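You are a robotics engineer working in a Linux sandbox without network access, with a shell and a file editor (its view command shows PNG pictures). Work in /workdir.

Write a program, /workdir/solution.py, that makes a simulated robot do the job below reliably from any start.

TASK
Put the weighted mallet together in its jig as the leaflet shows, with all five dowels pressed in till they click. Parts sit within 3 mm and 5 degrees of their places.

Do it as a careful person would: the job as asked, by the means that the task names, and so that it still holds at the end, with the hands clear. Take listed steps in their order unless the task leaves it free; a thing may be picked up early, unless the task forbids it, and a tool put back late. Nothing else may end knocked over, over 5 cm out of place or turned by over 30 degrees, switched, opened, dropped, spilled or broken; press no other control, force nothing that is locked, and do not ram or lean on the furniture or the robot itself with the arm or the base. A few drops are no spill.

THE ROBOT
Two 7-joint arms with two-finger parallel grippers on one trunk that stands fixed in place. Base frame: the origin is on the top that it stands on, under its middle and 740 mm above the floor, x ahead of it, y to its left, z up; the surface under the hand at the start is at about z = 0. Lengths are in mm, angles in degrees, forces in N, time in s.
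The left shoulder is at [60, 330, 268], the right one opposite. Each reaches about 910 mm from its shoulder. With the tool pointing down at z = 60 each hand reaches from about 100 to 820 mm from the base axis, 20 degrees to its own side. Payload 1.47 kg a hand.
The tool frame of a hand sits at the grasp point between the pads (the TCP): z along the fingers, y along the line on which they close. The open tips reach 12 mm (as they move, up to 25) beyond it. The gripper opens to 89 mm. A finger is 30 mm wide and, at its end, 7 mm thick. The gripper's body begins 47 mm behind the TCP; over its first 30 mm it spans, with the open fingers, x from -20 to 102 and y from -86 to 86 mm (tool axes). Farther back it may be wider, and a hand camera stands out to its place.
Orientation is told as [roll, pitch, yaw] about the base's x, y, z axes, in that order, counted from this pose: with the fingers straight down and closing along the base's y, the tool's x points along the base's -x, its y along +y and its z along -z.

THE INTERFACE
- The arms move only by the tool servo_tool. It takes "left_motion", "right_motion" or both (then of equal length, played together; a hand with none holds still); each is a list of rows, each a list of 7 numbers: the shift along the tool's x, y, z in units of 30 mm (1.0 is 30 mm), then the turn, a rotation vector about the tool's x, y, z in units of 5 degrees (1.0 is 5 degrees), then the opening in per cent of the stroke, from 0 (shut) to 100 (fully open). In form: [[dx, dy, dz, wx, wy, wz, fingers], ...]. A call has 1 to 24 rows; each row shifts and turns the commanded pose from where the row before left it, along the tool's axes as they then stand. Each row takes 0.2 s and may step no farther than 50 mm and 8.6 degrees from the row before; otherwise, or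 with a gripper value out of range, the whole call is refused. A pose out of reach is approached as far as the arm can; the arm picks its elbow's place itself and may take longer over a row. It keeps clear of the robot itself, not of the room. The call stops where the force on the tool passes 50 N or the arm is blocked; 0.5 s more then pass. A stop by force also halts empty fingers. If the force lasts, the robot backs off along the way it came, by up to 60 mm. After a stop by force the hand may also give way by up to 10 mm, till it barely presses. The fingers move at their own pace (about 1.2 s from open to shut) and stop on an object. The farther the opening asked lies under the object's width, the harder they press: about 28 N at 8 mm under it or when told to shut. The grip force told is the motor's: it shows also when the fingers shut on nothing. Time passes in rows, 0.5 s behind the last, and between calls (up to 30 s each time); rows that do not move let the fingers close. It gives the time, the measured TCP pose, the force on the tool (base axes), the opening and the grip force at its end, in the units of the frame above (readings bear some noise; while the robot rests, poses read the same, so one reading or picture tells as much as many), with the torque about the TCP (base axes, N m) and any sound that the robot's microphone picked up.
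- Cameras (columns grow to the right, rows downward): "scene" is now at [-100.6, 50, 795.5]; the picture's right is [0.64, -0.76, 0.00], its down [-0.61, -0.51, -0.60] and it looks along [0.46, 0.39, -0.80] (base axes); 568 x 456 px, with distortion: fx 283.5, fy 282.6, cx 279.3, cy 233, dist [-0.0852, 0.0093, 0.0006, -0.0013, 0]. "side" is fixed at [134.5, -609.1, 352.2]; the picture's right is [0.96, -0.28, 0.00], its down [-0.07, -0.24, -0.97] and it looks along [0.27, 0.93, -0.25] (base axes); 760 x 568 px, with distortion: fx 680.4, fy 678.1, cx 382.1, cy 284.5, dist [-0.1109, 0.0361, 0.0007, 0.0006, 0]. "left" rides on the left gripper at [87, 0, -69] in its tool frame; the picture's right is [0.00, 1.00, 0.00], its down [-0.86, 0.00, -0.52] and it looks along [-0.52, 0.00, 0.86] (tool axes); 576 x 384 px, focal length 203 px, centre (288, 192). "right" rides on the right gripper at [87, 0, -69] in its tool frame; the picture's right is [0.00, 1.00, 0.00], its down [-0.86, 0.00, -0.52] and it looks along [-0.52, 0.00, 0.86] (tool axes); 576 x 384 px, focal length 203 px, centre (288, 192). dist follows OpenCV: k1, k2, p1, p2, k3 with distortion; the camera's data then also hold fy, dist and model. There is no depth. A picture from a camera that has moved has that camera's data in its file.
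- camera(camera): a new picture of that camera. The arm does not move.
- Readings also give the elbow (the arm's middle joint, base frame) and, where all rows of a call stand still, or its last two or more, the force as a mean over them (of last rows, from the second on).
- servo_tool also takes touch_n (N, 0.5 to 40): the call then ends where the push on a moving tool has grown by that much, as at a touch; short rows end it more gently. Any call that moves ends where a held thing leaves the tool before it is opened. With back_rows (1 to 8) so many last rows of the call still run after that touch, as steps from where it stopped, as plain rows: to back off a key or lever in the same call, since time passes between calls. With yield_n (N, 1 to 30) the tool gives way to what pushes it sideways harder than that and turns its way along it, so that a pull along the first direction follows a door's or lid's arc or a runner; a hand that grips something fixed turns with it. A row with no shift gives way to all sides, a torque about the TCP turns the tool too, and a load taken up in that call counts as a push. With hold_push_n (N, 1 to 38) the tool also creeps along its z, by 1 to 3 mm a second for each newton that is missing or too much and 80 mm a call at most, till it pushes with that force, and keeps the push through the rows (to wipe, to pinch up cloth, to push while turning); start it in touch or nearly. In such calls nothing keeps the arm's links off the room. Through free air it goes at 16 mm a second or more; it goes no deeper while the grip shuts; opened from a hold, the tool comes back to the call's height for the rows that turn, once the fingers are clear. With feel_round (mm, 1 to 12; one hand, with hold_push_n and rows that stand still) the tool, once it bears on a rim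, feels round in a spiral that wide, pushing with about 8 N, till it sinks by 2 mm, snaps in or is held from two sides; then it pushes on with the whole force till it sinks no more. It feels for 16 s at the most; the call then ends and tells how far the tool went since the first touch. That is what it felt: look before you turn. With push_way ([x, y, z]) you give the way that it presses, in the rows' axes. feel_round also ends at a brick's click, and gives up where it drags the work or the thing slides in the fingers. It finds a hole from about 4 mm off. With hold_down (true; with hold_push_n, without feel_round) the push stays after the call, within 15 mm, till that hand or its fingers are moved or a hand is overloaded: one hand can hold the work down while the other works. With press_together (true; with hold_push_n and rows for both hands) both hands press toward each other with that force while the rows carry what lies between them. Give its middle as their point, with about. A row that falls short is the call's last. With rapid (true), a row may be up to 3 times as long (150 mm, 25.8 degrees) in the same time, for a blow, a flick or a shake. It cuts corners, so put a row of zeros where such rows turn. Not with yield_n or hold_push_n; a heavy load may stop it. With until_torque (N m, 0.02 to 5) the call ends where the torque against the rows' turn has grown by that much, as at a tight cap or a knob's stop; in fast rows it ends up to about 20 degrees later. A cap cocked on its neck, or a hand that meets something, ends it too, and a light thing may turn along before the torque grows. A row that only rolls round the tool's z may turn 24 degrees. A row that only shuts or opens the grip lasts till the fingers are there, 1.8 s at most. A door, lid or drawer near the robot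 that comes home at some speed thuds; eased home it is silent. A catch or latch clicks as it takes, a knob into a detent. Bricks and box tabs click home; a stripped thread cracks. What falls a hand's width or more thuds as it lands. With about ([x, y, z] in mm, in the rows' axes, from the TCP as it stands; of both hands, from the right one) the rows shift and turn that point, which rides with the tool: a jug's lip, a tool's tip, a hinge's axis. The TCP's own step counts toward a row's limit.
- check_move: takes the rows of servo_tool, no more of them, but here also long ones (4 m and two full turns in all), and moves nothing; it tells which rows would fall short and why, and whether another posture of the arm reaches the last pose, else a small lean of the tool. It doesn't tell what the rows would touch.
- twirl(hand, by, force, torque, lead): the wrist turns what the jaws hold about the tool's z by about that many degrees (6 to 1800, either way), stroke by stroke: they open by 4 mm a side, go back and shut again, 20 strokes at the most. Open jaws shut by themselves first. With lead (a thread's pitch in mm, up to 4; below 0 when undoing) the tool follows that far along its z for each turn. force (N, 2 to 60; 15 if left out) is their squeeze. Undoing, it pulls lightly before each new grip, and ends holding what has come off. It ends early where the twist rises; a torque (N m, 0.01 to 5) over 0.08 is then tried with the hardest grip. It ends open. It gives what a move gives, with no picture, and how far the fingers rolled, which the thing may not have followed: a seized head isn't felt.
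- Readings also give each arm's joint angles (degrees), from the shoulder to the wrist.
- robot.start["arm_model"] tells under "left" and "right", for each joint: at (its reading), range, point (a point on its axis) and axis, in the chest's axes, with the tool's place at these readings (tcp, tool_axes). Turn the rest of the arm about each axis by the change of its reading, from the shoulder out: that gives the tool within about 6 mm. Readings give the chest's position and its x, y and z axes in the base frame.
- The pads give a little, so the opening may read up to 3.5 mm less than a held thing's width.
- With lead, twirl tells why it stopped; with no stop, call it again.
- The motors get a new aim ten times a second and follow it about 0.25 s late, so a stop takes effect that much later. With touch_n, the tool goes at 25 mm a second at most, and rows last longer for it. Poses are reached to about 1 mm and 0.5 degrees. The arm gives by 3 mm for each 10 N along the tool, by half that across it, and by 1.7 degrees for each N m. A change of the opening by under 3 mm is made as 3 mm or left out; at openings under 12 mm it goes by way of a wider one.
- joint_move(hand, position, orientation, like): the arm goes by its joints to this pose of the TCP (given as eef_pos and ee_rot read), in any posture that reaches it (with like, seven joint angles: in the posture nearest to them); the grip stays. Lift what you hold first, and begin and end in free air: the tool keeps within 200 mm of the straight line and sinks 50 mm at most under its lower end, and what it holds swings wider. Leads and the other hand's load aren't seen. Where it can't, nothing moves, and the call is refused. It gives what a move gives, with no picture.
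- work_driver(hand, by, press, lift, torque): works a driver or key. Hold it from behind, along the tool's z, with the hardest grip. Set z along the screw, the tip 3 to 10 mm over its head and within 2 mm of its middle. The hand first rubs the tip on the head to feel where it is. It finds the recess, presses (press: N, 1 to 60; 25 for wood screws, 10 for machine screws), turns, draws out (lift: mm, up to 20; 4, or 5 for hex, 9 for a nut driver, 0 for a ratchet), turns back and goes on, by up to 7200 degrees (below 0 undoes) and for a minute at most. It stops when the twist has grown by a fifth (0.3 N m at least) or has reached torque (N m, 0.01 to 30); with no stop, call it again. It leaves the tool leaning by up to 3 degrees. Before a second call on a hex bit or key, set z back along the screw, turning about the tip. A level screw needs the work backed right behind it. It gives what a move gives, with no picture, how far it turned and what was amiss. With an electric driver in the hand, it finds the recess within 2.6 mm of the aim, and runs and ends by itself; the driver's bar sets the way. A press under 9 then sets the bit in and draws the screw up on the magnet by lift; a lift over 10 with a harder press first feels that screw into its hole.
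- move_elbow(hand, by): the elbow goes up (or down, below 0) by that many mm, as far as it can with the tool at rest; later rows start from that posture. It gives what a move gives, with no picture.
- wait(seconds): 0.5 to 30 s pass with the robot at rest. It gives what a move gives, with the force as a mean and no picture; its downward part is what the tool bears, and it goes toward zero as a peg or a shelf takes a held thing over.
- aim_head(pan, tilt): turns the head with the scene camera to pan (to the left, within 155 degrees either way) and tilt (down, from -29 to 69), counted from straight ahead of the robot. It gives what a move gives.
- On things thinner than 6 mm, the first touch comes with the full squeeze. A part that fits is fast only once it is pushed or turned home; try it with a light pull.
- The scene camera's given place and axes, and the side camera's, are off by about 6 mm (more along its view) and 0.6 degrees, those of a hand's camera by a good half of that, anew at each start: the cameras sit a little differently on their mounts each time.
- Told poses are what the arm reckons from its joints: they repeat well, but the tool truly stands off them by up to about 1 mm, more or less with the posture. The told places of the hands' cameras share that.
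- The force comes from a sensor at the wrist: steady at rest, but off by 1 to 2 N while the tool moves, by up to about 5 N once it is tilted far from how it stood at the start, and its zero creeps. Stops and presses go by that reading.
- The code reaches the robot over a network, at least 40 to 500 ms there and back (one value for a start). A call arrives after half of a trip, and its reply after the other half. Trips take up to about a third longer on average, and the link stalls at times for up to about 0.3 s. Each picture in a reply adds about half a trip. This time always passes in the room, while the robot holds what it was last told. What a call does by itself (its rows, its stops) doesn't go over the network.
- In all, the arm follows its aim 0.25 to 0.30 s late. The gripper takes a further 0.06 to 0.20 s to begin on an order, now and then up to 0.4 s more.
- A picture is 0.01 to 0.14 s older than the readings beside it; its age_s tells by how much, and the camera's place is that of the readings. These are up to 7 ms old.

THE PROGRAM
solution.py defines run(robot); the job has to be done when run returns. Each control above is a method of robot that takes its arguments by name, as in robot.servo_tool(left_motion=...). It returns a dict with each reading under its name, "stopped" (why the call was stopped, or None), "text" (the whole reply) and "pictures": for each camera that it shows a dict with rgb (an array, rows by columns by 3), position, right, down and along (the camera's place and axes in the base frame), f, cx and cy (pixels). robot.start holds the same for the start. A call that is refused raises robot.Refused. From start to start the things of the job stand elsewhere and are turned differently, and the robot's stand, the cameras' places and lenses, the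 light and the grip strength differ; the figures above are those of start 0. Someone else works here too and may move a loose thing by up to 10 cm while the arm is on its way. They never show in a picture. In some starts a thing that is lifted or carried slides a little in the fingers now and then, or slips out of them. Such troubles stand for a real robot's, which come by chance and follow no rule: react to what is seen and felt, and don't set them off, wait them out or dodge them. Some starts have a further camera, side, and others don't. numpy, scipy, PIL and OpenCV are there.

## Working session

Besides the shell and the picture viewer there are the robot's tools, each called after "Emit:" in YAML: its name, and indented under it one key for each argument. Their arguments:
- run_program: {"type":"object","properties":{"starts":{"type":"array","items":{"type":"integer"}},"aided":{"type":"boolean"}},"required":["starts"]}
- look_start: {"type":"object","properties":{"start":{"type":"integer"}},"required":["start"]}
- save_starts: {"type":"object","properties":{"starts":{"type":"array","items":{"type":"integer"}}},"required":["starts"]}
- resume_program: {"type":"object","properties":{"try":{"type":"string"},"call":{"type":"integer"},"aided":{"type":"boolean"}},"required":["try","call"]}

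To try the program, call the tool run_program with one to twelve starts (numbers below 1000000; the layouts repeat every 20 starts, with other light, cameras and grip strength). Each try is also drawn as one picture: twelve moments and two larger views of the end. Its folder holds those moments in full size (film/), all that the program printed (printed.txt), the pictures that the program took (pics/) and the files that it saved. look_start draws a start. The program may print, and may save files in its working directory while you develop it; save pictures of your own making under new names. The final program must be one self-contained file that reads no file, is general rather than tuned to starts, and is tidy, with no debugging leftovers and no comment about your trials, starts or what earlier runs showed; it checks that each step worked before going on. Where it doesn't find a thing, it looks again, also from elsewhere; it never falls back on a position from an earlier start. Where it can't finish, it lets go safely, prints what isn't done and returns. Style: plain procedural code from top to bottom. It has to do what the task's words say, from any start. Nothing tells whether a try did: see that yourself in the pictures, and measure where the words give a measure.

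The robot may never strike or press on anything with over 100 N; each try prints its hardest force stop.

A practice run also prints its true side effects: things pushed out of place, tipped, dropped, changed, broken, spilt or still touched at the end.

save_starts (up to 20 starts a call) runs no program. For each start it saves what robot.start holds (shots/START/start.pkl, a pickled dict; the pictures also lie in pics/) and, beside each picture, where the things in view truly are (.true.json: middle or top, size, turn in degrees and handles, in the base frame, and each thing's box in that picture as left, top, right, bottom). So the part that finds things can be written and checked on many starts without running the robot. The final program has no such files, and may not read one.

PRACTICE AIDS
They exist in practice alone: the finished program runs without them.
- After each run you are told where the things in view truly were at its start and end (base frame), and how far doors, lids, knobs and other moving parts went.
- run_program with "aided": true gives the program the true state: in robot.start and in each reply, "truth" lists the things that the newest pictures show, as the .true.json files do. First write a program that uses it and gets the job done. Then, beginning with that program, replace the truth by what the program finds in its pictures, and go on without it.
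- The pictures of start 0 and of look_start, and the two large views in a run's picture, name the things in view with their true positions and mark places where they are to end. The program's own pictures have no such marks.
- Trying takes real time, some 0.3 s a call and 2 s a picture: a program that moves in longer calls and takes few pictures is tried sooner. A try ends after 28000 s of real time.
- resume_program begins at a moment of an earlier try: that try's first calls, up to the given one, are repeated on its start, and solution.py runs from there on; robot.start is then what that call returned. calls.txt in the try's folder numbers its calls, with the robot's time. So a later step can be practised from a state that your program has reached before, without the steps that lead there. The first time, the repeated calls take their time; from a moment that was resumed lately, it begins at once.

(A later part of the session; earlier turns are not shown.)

Emit:
run_program:
  starts: [5010,5011,5012,5013,5014,5015,5016,5017,5018,5019]

```text
start 5010: the program ran to its end; ended at 738 s after 487 calls; force stops 0; side effects: none; picture: runs/052_start5010/film.png
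truly, at the start (base frame, mm): marked cheek middle [179.0, 460.0, 9.0], turned 136.0 degrees; mallet handle middle [337.0, 290.0, 11.0], turned -96.0 degrees; red cheek middle [422.0, 415.0, 9.0], turned 172.0 degrees; core block middle [177.0, 19.0, 11.0], turned -156.0 degrees; brass weight middle [255.0, -14.0, 11.0], turned -154.0 degrees; core block middle [399.0, -130.0, 11.0], turned -163.0 degrees; brass weight middle [334.0, 52.0, 11.0], turned 176.0 degrees; dowel middle [308.0, 12.0, 31.0], turned -90.0 degrees; dowel middle [344.0, -32.0, 31.0], turned -90.0 degrees; dowel middle [380.0, 12.0, 31.0], turned -90.0 degrees; dowel middle [416.0, -32.0, 31.0], turned -90.0 degrees; dowel middle [452.0, 12.0, 31.0], turned -90.0 degrees; leaflet middle [658.0, 231.0, 133.0], turned -86.0 degrees
truly, at the end (base frame, mm): marked cheek middle [464.0, 151.0, 17.0], turned -90.0 degrees; mallet handle middle [370.0, 151.0, 37.0], turned -90.0 degrees; red cheek middle [465.0, 151.0, 57.0], turned -90.0 degrees; core block middle [464.0, 192.0, 37.0], turned -90.0 degrees; brass weight middle [464.0, 193.0, 37.0], turned -151.0 degrees; core block middle [464.0, 109.0, 37.0], turned -90.0 degrees; brass weight middle [464.0, 109.0, 37.0], turned -96.0 degrees; dowel middle [445.0, 192.0, 38.0], turned -82.0 degrees; dowel middle [445.0, 110.0, 39.0], turned -88.0 degrees; dowel middle [464.0, 151.0, 38.0], turned -83.0 degrees; dowel middle [484.0, 192.0, 39.0], turned -90.0 degrees; dowel middle [484.0, 110.0, 39.0], turned -90.0 degrees; leaflet middle [658.0, 231.0, 133.0], turned -86.0 degrees; vice screw middle [376.0, -386.0, 18.0], turned -88.0 degrees; vice screw middle [376.0, -321.0, 18.0], turned -91.0 degrees; vice screw middle [376.0, -251.0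, 18.0], turned -89.0 degrees
Trying again, as the fingers did not get down to the block.
The mallet is put together.

start 5011: the program ran to its end; ended at 892 s after 475 calls; force stops 0; side effects: none; picture: runs/052_start5011/film.png
truly, at the start (base frame, mm): marked cheek middle [174.0, 608.0, 9.0], turned 135.0 degrees; mallet handle middle [393.0, 511.0, 11.0], turned -102.0 degrees; red cheek middle [446.0, 664.0, 9.0], turned 130.0 degrees; core block middle [185.0, 236.0, 11.0], turned 16.0 degrees; brass weight middle [433.0, 97.0, 11.0], turned 23.0 degrees; core block middle [571.0, 101.0, 11.0], turned 58.0 degrees; brass weight middle [270.0, 237.0, 11.0], turned -111.0 degrees; dowel middle [308.0, 212.0, 31.0], turned -90.0 degrees; dowel middle [344.0, 168.0, 31.0], turned -90.0 degrees; dowel middle [380.0, 212.0, 31.0], turned -90.0 degrees; dowel middle [416.0, 168.0, 31.0], turned -90.0 degrees; dowel middle [452.0, 212.0, 31.0], turned -90.0 degrees; vice screw middle [376.0, -51.0, 18.0], turned -89.0 degrees; vice screw middle [376.0, -121.0, 18.0], turned -91.0 degrees; leaflet middle [664.0, 427.0, 133.0], turned -86.0 degrees; vice screw middle [376.0, -186.0, 18.0], turned -88.0 degrees
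truly, at the end (base frame, mm): marked cheek middle [466.0, 350.0, 17.0], turned -90.0 degrees; mallet handle middle [371.0, 350.0, 37.0], turned -90.0 degrees; red cheek middle [465.0, 350.0, 57.0], turned -89.0 degrees; core block middle [465.0, 391.0, 37.0], turned 90.0 degrees; brass weight middle [466.0, 309.0, 37.0], turned 25.0 degrees; core block middle [466.0, 309.0, 37.0], turned 90.0 degrees; brass weight middle [465.0, 391.0, 37.0], turned -108.0 degrees; dowel middle [446.0, 391.0, 39.0], turned -90.0 degrees; dowel middle [446.0, 309.0, 39.0], turned -80.0 degrees; dowel middle [466.0, 350.0, 39.0], turned -89.0 degrees; dowel middle [485.0, 391.0, 38.0], turned -118.0 degrees; dowel middle [485.0, 309.0, 39.0], turned -87.0 degrees; leaflet middle [664.0, 427.0, 133.0], turned -86.0 degrees; padauk socket knob middle [365.0, -532.0, 17.0], turned -68.0 degrees; vice screw middle [376.0, -186.0, 18.0], turned -88.0 degrees; walnut socket knob middle [365.0, -668.0, 17.0], turned -79.0 degrees
The mallet is put together.

start 5012: the program ran to its end; ended at 898 s after 487 calls; force stops 0; side effects: none; picture: runs/052_start5012/film.png
truly, at the start (base frame, mm): marked cheek middle [240.0, 547.0, 9.0], turned -49.0 degrees; mallet handle middle [298.0, 385.0, 11.0], turned -84.0 degrees; red cheek middle [441.0, 514.0, 9.0], turned -94.0 degrees; core block middle [385.0, -67.0, 11.0], turned 37.0 degrees; brass weight middle [479.0, 33.0, 11.0], turned -133.0 degrees; core block middle [508.0, -72.0, 11.0], turned -50.0 degrees; brass weight middle [252.0, -37.0, 11.0], turned 69.0 degrees; dowel middle [308.0, 112.0, 31.0], turned -90.0 degrees; dowel middle [344.0, 68.0, 31.0], turned -90.0 degrees; dowel middle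 [380.0, 112.0, 31.0], turned -90.0 degrees; dowel middle [416.0, 68.0, 31.0], turned -90.0 degrees; dowel middle [452.0, 112.0, 31.0], turned -90.0 degrees; leaflet middle [662.0, 256.0, 133.0], turned -94.0 degrees; vice screw middle [376.0, -151.0, 18.0], turned -89.0 degrees; vice screw middle [376.0, -221.0, 18.0], turned -91.0 degrees
truly, at the end (base frame, mm): marked cheek middle [465.0, 251.0, 17.0], turned 90.0 degrees; mallet handle middle [371.0, 250.0, 37.0], turned -90.0 degrees; red cheek middle [465.0, 251.0, 57.0], turned -90.0 degrees; core block middle [466.0, 292.0, 37.0], turned 90.0 degrees; brass weight middle [465.0, 210.0, 37.0], turned -86.0 degrees; core block middle [465.0, 210.0, 37.0], turned 90.0 degrees; brass weight middle [466.0, 292.0, 37.0], turned 82.0 degrees; dowel middle [446.0, 292.0, 39.0], turned -83.0 degrees; dowel middle [445.0, 210.0, 39.0], turned -90.0 degrees; dowel middle [465.0, 251.0, 39.0], turned -87.0 degrees; dowel middle [485.0, 292.0, 39.0], turned -90.0 degrees; dowel middle [484.0, 210.0, 38.0], turned -85.0 degrees; leaflet middle [662.0, 256.0, 133.0], turned -94.0 degrees; vice screw middle [376.0, -286.0, 18.0], turned -88.0 degrees; vice screw middle [376.0, -221.0, 18.0], turned -91.0 degrees; padauk socket knob middle [365.0, -632.0, 17.0], turned -68.0 degrees
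Trying again, as the block slipped out of the fingers.
The mallet is put together.

start 5013: the program ran to its end; ended at 1050 s after 520 calls; force stops 0; side effects: none; picture: runs/052_start5013/film.png
truly, at the start (base frame, mm): marked cheek middle [248.0, 364.0, 9.0], turned -82.0 degrees; mallet handle middle [306.0, 241.0, 11.0], turned -89.0 degrees; red cheek middle [463.0, 385.0, 9.0], turned -163.0 degrees; core block middle [132.0, -4.0, 11.0], turned -144.0 degrees; brass weight middle [512.0, -186.0, 11.0], turned 65.0 degrees; core block middle [417.0, -209.0, 11.0], turned 116.0 degrees; brass weight middle [166.0, -256.0, 11.0], turned 8.0 degrees; dowel middle [258.0, -38.0, 31.0], turned -90.0 degrees; dowel middle [294.0, -82.0, 31.0], turned -90.0 degrees; dowel middle [330.0, -38.0, 31.0], turned -90.0 degrees; dowel middle [366.0, -82.0, 31.0], turned -90.0 degrees; dowel middle [402.0, -38.0, 31.0], turned -90.0 degrees; leaflet middle [615.0, 81.0, 133.0], turned -90.0 degrees; vice screw middle [326.0, -301.0, 18.0], turned -89.0 degrees; vice screw middle [326.0, -371.0, 18.0], turned -91.0 degrees; vice screw middle [326.0, -436.0, 18.0], turned -88.0 degrees
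truly, at the end (base frame, mm): marked cheek middle [415.0, 100.0, 17.0], turned -90.0 degrees; mallet handle middle [321.0, 101.0, 37.0], turned -90.0 degrees; red cheek middle [415.0, 101.0, 57.0], turned -90.0 degrees; core block middle [415.0, 142.0, 37.0], turned -90.0 degrees; brass weight middle [415.0, 59.0, 37.0], turned 62.0 degrees; core block middle [415.0, 59.0, 37.0], turned -90.0 degrees; brass weight middle [415.0, 142.0, 37.0], turned -29.0 degrees; dowel middle [395.0, 142.0, 39.0], turned -91.0 degrees; dowel middle [395.0, 59.0, 39.0], turned -85.0 degrees; dowel middle [415.0, 100.0, 39.0], turned -87.0 degrees; dowel middle [434.0, 141.0, 39.0], turned -87.0 degrees; dowel middle [434.0, 59.0, 39.0], turned -83.0 degrees; leaflet middle [615.0, 81.0, 133.0], turned -90.0 degrees; vice screw middle [326.0, -436.0, 18.0], turned -88.0 degrees; vice screw middle [326.0, -371.0, 18.0], turned -91.0 degrees; vice screw middle [326.0, -301.0, 18.0], turned -89.0 degrees
Trying again, as the marked cheek slipped out of the fingers.
The mallet is put together.

start 5014: the program ran to its end; ended at 732 s after 464 calls; force stops 0; side effects: none; picture: runs/052_start5014/film.png
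truly, at the start (base frame, mm): marked cheek middle [176.0, 264.0, 9.0], turned -105.0 degrees; mallet handle middle [459.0, 423.0, 11.0], turned -168.0 degrees; red cheek middle [282.0, 452.0, 9.0], turned 130.0 degrees; core block middle [177.0, -146.0, 11.0], turned 55.0 degrees; brass weight middle [525.0, -129.0, 11.0], turned 6.0 degrees; core block middle [524.0, 49.0, 11.0], turned -111.0 degrees; brass weight middle [183.0, 31.0, 11.0], turned -138.0 degrees; dowel middle [308.0, 62.0, 31.0], turned -90.0 degrees; dowel middle [344.0, 18.0, 31.0], turned -90.0 degrees; dowel middle [380.0, 62.0, 31.0], turned -90.0 degrees; dowel middle [416.0, 18.0, 31.0], turned -90.0 degrees; dowel middle [452.0, 62.0, 31.0], turned -90.0 degrees; vice screw middle [376.0, -201.0, 18.0], turned -89.0 degrees; leaflet middle [678.0, 189.0, 133.0], turned -89.0 degrees; vice screw middle [376.0, -271.0, 18.0], turned -91.0 degrees; vice screw middle [376.0, -336.0, 18.0], turned -88.0 degrees
truly, at the end (base frame, mm): marked cheek middle [465.0, 200.0, 17.0], turned -90.0 degrees; mallet handle middle [370.0, 200.0, 37.0], turned -90.0 degrees; red cheek middle [465.0, 200.0, 57.0], turned -90.0 degrees; core block middle [466.0, 241.0, 37.0], turned 90.0 degrees; brass weight middle [466.0, 158.0, 37.0], turned 14.0 degrees; core block middle [466.0, 159.0, 37.0], turned -90.0 degrees; brass weight middle [466.0, 241.0, 37.0], turned -140.0 degrees; dowel middle [446.0, 241.0, 39.0], turned -90.0 degrees; dowel middle [446.0, 159.0, 38.0], turned -83.0 degrees; dowel middle [465.0, 200.0, 38.0], turned -83.0 degrees; dowel middle [485.0, 241.0, 38.0], turned -83.0 degrees; dowel middle [485.0, 159.0, 39.0], turned -90.0 degrees; leaflet middle [678.0, 189.0, 133.0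], turned -89.0 degrees; vice screw middle [376.0, -336.0, 18.0], turned -88.0 degrees; vice screw middle [376.0, -271.0, 18.0], turned -91.0 degrees; vice screw middle [376.0, -201.0, 18.0], turned -89.0 degrees
The mallet is put together.

start 5015: the program ran to its end; ended at 841 s after 473 calls; force stops 0; side effects: none; picture: runs/052_start5015/film.png
truly, at the start (base frame, mm): marked cheek middle [234.0, 378.0, 9.0], turned 179.0 degrees; mallet handle middle [310.0, 248.0, 11.0], turned -89.0 degrees; red cheek middle [387.0, 368.0, 9.0], turned 82.0 degrees; core block middle [285.0, -201.0, 11.0], turned -9.0 degrees; brass weight middle [179.0, -200.0, 11.0], turned -156.0 degrees; core block middle [398.0, -153.0, 11.0], turned 124.0 degrees; brass weight middle [149.0, -103.0, 11.0], turned -163.0 degrees; dowel middle [258.0, -38.0, 31.0], turned -90.0 degrees; dowel middle [294.0, -82.0, 31.0], turned -90.0 degrees; dowel middle [330.0, -38.0, 31.0], turned -90.0 degrees; dowel middle [366.0, -82.0, 31.0], turned -90.0 degrees; dowel middle [402.0, -38.0, 31.0], turned -90.0 degrees; leaflet middle [619.0, 117.0, 133.0], turned -89.0 degrees; vice screw middle [326.0, -301.0, 18.0], turned -89.0 degrees; vice screw middle [326.0, -371.0, 18.0], turned -91.0 degrees; vice screw middle [326.0, -436.0, 18.0], turned -88.0 degrees
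truly, at the end (base frame, mm): marked cheek middle [416.0, 99.0, 17.0], turned -90.0 degrees; mallet handle middle [321.0, 99.0, 37.0], turned -90.0 degrees; red cheek middle [415.0, 100.0, 57.0], turned 90.0 degrees; core block middle [416.0, 141.0, 37.0], turned 90.0 degrees; brass weight middle [416.0, 58.0, 37.0], turned -145.0 degrees; core block middle [416.0, 58.0, 37.0], turned -90.0 degrees; brass weight middle [417.0, 141.0, 37.0], turned -150.0 degrees; dowel middle [396.0, 141.0, 39.0], turned -87.0 degrees; dowel middle [396.0, 58.0, 39.0], turned -90.0 degrees; dowel middle [416.0, 99.0, 39.0], turned -90.0 degrees; dowel middle [435.0, 140.0, 39.0], turned -91.0 degrees; dowel middle [435.0, 58.0, 38.0], turned -81.0 degrees; leaflet middle [619.0, 117.0, 133.0], turned -89.0 degrees; vice screw middle [326.0, -436.0, 18.0], turned -88.0 degrees; vice screw middle [326.0, -371.0, 18.0], turned -91.0 degrees; vice screw middle [326.0, -301.0, 18.0], turned -89.0 degrees
Trying again, as the weight slipped out of the fingers.
The mallet is put together.

start 5016: the program ran to its end; ended at 825 s after 464 calls; force stops 0; side effects: none; picture: runs/052_start5016/film.png
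truly, at the start (base frame, mm): marked cheek middle [215.0, 410.0, 9.0], turned -17.0 degrees; mallet handle middle [422.0, 311.0, 11.0], turned -96.0 degrees; red cheek middle [424.0, 424.0, 9.0], turned 85.0 degrees; core block middle [151.0, -7.0, 11.0], turned -90.0 degrees; brass weight middle [257.0, -38.0, 11.0], turned -91.0 degrees; core block middle [189.0, -235.0, 11.0], turned 49.0 degrees; brass weight middle [435.0, -130.0, 11.0], turned 142.0 degrees; dowel middle [308.0, 12.0, 31.0], turned -90.0 degrees; dowel middle [344.0, -32.0, 31.0], turned -90.0 degrees; dowel middle [380.0, 12.0, 31.0], turned -90.0 degrees; dowel middle [416.0, -32.0, 31.0], turned -90.0 degrees; dowel middle [452.0, 12.0, 31.0], turned -90.0 degrees; leaflet middle [673.0, 87.0, 133.0], turned -88.0 degrees; vice screw middle [376.0, -251.0, 18.0], turned -89.0 degrees; vice screw middle [376.0, -321.0, 18.0], turned -91.0 degrees
truly, at the end (base frame, mm): marked cheek middle [465.0, 150.0, 17.0], turned 90.0 degrees; mallet handle middle [371.0, 149.0, 37.0], turned -90.0 degrees; red cheek middle [465.0, 150.0, 57.0], turned 90.0 degrees; core block middle [465.0, 191.0, 37.0], turned -90.0 degrees; brass weight middle [465.0, 191.0, 37.0], turned -94.0 degrees; core block middle [465.0, 109.0, 37.0], turned 90.0 degrees; brass weight middle [465.0, 108.0, 37.0], turned 151.0 degrees; dowel middle [446.0, 191.0, 38.0], turned -83.0 degrees; dowel middle [446.0, 109.0, 38.0], turned -82.0 degrees; dowel middle [465.0, 150.0, 39.0], turned -79.0 degrees; dowel middle [485.0, 191.0, 38.0], turned -81.0 degrees; dowel middle [485.0, 109.0, 38.0], turned -84.0 degrees; leaflet middle [673.0, 87.0, 133.0], turned -88.0 degrees; vice screw middle [376.0, -386.0, 18.0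], turned -88.0 degrees; vice screw middle [376.0, -321.0, 18.0], turned -91.0 degrees; vice screw middle [376.0, -251.0, 18.0], turned -89.0 degrees
The mallet is put together.

start 5017: the program ran to its end; ended at 823 s after 485 calls; force stops 0; side effects: none; picture: runs/052_start5017/film.png
truly, at the start (base frame, mm): marked cheek middle [255.0, 324.0, 9.0], turned -14.0 degrees; mallet handle middle [371.0, 225.0, 11.0], turned -91.0 degrees; red cheek middle [398.0, 391.0, 9.0], turned -94.0 degrees; core block middle [187.0, -119.0, 11.0], turned -16.0 degrees; brass weight middle [440.0, -164.0, 11.0], turned -64.0 degrees; core block middle [567.0, -138.0, 11.0], turned 83.0 degrees; brass weight middle [123.0, -19.0, 11.0], turned 51.0 degrees; dowel middle [308.0, -38.0, 31.0], turned -90.0 degrees; dowel middle [344.0, -82.0, 31.0], turned -90.0 degrees; dowel middle [380.0, -38.0, 31.0], turned -90.0 degrees; dowel middle [416.0, -82.0, 31.0], turned -90.0 degrees; dowel middle [452.0, -38.0, 31.0], turned -90.0 degrees; leaflet middle [672.0, 131.0, 133.0], turned -90.0 degrees; vice screw middle [376.0, -301.0, 18.0], turned -89.0 degrees; vice screw middle [376.0, -371.0, 18.0], turned -91.0 degrees
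truly, at the end (base frame, mm): marked cheek middle [465.0, 99.0, 17.0], turned 90.0 degrees; mallet handle middle [370.0, 99.0, 37.0], turned -90.0 degrees; red cheek middle [465.0, 100.0, 57.0], turned -89.0 degrees; core block middle [465.0, 140.0, 37.0], turned 90.0 degrees; brass weight middle [466.0, 59.0, 37.0], turned -60.0 degrees; core block middle [465.0, 59.0, 37.0], turned 90.0 degrees; brass weight middle [465.0, 140.0, 37.0], turned 57.0 degrees; dowel middle [446.0, 140.0, 39.0], turned -90.0 degrees; dowel middle [445.0, 58.0, 39.0], turned -90.0 degrees; dowel middle [465.0, 99.0, 38.0], turned -85.0 degrees; dowel middle [485.0, 140.0, 38.0], turned -88.0 degrees; dowel middle [484.0, 58.0, 38.0], turned -86.0 degrees; leaflet middle [672.0, 131.0, 133.0], turned -90.0 degrees; vice screw middle [376.0, -436.0, 18.0], turned -88.0 degrees; vice screw middle [376.0, -371.0, 18.0], turned -91.0 degrees; vice screw middle [376.0, -301.0, 18.0], turned -89.0 degrees
The mallet is put together.

start 5018: the program ran to its end; ended at 813 s after 495 calls; force stops 0; side effects: none; picture: runs/052_start5018/film.png
truly, at the start (base frame, mm): marked cheek middle [153.0, 143.0, 9.0], turned -102.0 degrees; mallet handle middle [377.0, 252.0, 11.0], turned -95.0 degrees; red cheek middle [450.0, 376.0, 9.0], turned -107.0 degrees; core block middle [155.0, -202.0, 11.0], turned -126.0 degrees; brass weight middle [210.0, -118.0, 11.0], turned -36.0 degrees; core block middle [457.0, -201.0, 11.0], turned 72.0 degrees; brass weight middle [632.0, -207.0, 11.0], turned -33.0 degrees; dowel middle [308.0, -38.0, 31.0], turned -90.0 degrees; dowel middle [344.0, -82.0, 31.0], turned -90.0 degrees; dowel middle [380.0, -38.0, 31.0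], turned -90.0 degrees; dowel middle [416.0, -82.0, 31.0], turned -90.0 degrees; dowel middle [452.0, -38.0, 31.0], turned -90.0 degrees; vice screw middle [376.0, -301.0, 18.0], turned -89.0 degrees; vice screw middle [376.0, -371.0, 18.0], turned -91.0 degrees; vice screw middle [376.0, -436.0, 18.0], turned -88.0 degrees; leaflet middle [659.0, 134.0, 133.0], turned -96.0 degrees
truly, at the end (base frame, mm): marked cheek middle [465.0, 100.0, 17.0], turned -90.0 degrees; mallet handle middle [371.0, 100.0, 37.0], turned -90.0 degrees; red cheek middle [465.0, 100.0, 57.0], turned 90.0 degrees; core block middle [465.0, 142.0, 37.0], turned -90.0 degrees; brass weight middle [464.0, 142.0, 37.0], turned -30.0 degrees; core block middle [465.0, 60.0, 37.0], turned 90.0 degrees; brass weight middle [466.0, 60.0, 37.0], turned -35.0 degrees; dowel middle [446.0, 142.0, 38.0], turned -87.0 degrees; dowel middle [445.0, 60.0, 38.0], turned -83.0 degrees; dowel middle [465.0, 101.0, 39.0], turned -90.0 degrees; dowel middle [485.0, 141.0, 38.0], turned -82.0 degrees; dowel middle [484.0, 59.0, 38.0], turned -83.0 degrees; leaflet middle [659.0, 134.0, 133.0], turned -96.0 degrees; vice screw middle [376.0, -436.0, 18.0], turned -88.0 degrees; vice screw middle [376.0, -371.0, 18.0], turned -91.0 degrees; vice screw middle [376.0, -301.0, 18.0], turned -89.0 degrees
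The mallet is put together.

start 5019: the program ran to its end; ended at 811 s after 471 calls; force stops 0; side effects: none; picture: runs/052_start5019/film.png
truly, at the start (base frame, mm): marked cheek middle [170.0, 458.0, 9.0], turned 110.0 degrees; mallet handle middle [368.0, 358.0, 11.0], turned -97.0 degrees; red cheek middle [461.0, 496.0, 9.0], turned -26.0 degrees; core block middle [277.0, -48.0, 11.0], turned 85.0 degrees; brass weight middle [282.0, -134.0, 11.0], turned -51.0 degrees; core block middle [237.0, 33.0, 11.0], turned 178.0 degrees; brass weight middle [473.0, -82.0, 11.0], turned 125.0 degrees; dowel middle [308.0, 62.0, 31.0], turned -90.0 degrees; dowel middle [344.0, 18.0, 31.0], turned -90.0 degrees; dowel middle [380.0, 62.0, 31.0], turned -90.0 degrees; dowel middle [416.0, 18.0, 31.0], turned -90.0 degrees; dowel middle [452.0, 62.0, 31.0], turned -90.0 degrees; vice screw middle [376.0, -201.0, 18.0], turned -89.0 degrees; leaflet middle [647.0, 145.0, 133.0], turned -97.0 degrees; vice screw middle [376.0, -271.0, 18.0], turned -91.0 degrees; vice screw middle [376.0, -336.0, 18.0], turned -88.0 degrees
truly, at the end (base frame, mm): marked cheek middle [465.0, 201.0, 17.0], turned -90.0 degrees; mallet handle middle [371.0, 200.0, 37.0], turned -90.0 degrees; red cheek middle [465.0, 200.0, 57.0], turned 90.0 degrees; core block middle [465.0, 159.0, 37.0], turned 90.0 degrees; brass weight middle [464.0, 242.0, 37.0], turned -61.0 degrees; core block middle [465.0, 241.0, 37.0], turned -90.0 degrees; brass weight middle [465.0, 159.0, 37.0], turned 120.0 degrees; dowel middle [445.0, 241.0, 39.0], turned -89.0 degrees; dowel middle [446.0, 160.0, 38.0], turned -82.0 degrees; dowel middle [465.0, 200.0, 39.0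], turned -88.0 degrees; dowel middle [485.0, 241.0, 39.0], turned -88.0 degrees; dowel middle [485.0, 160.0, 38.0], turned -82.0 degrees; leaflet middle [647.0, 145.0, 133.0], turned -97.0 degrees; vice screw middle [376.0, -336.0, 18.0], turned -88.0 degrees; vice screw middle [376.0, -271.0, 18.0], turned -91.0 degrees; vice screw middle [376.0, -201.0, 18.0], turned -89.0 degrees
The mallet is put together.
```

```bash
cd /workdir && cmp solution.py bak/final_m.py && echo same && wc -l solution.py && python3 -m py_compile solution.py && echo compiled && grep -nE "open\(|pickle|imwrite|\.save\(|truth|np\.load" solution.py | head; ls runs | tail -22
```

```text
same
1832 solution.py
compiled
049_start4019
050_start4012
051_start5000
051_start5001
051_start5002
051_start5003
051_start5004
051_start5005
051_start5006
051_start5007
051_start5008
051_start5009
052_start5010
052_start5011
052_start5012
052_start5013
052_start5014
052_start5015
052_start5016
052_start5017
052_start5018
052_start5019
```

View /workdir/runs/052_start5013/film.png

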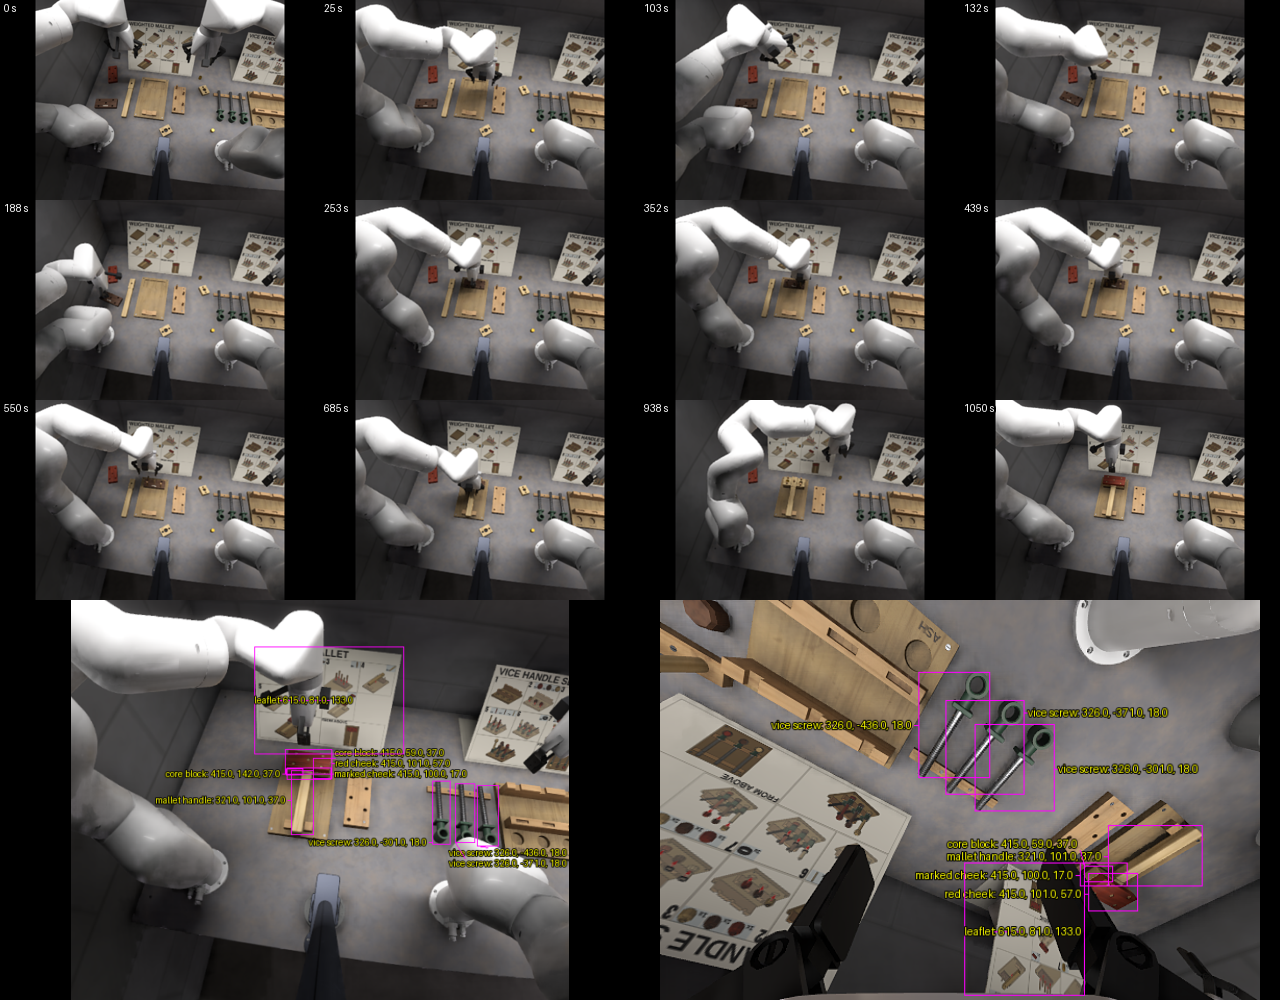

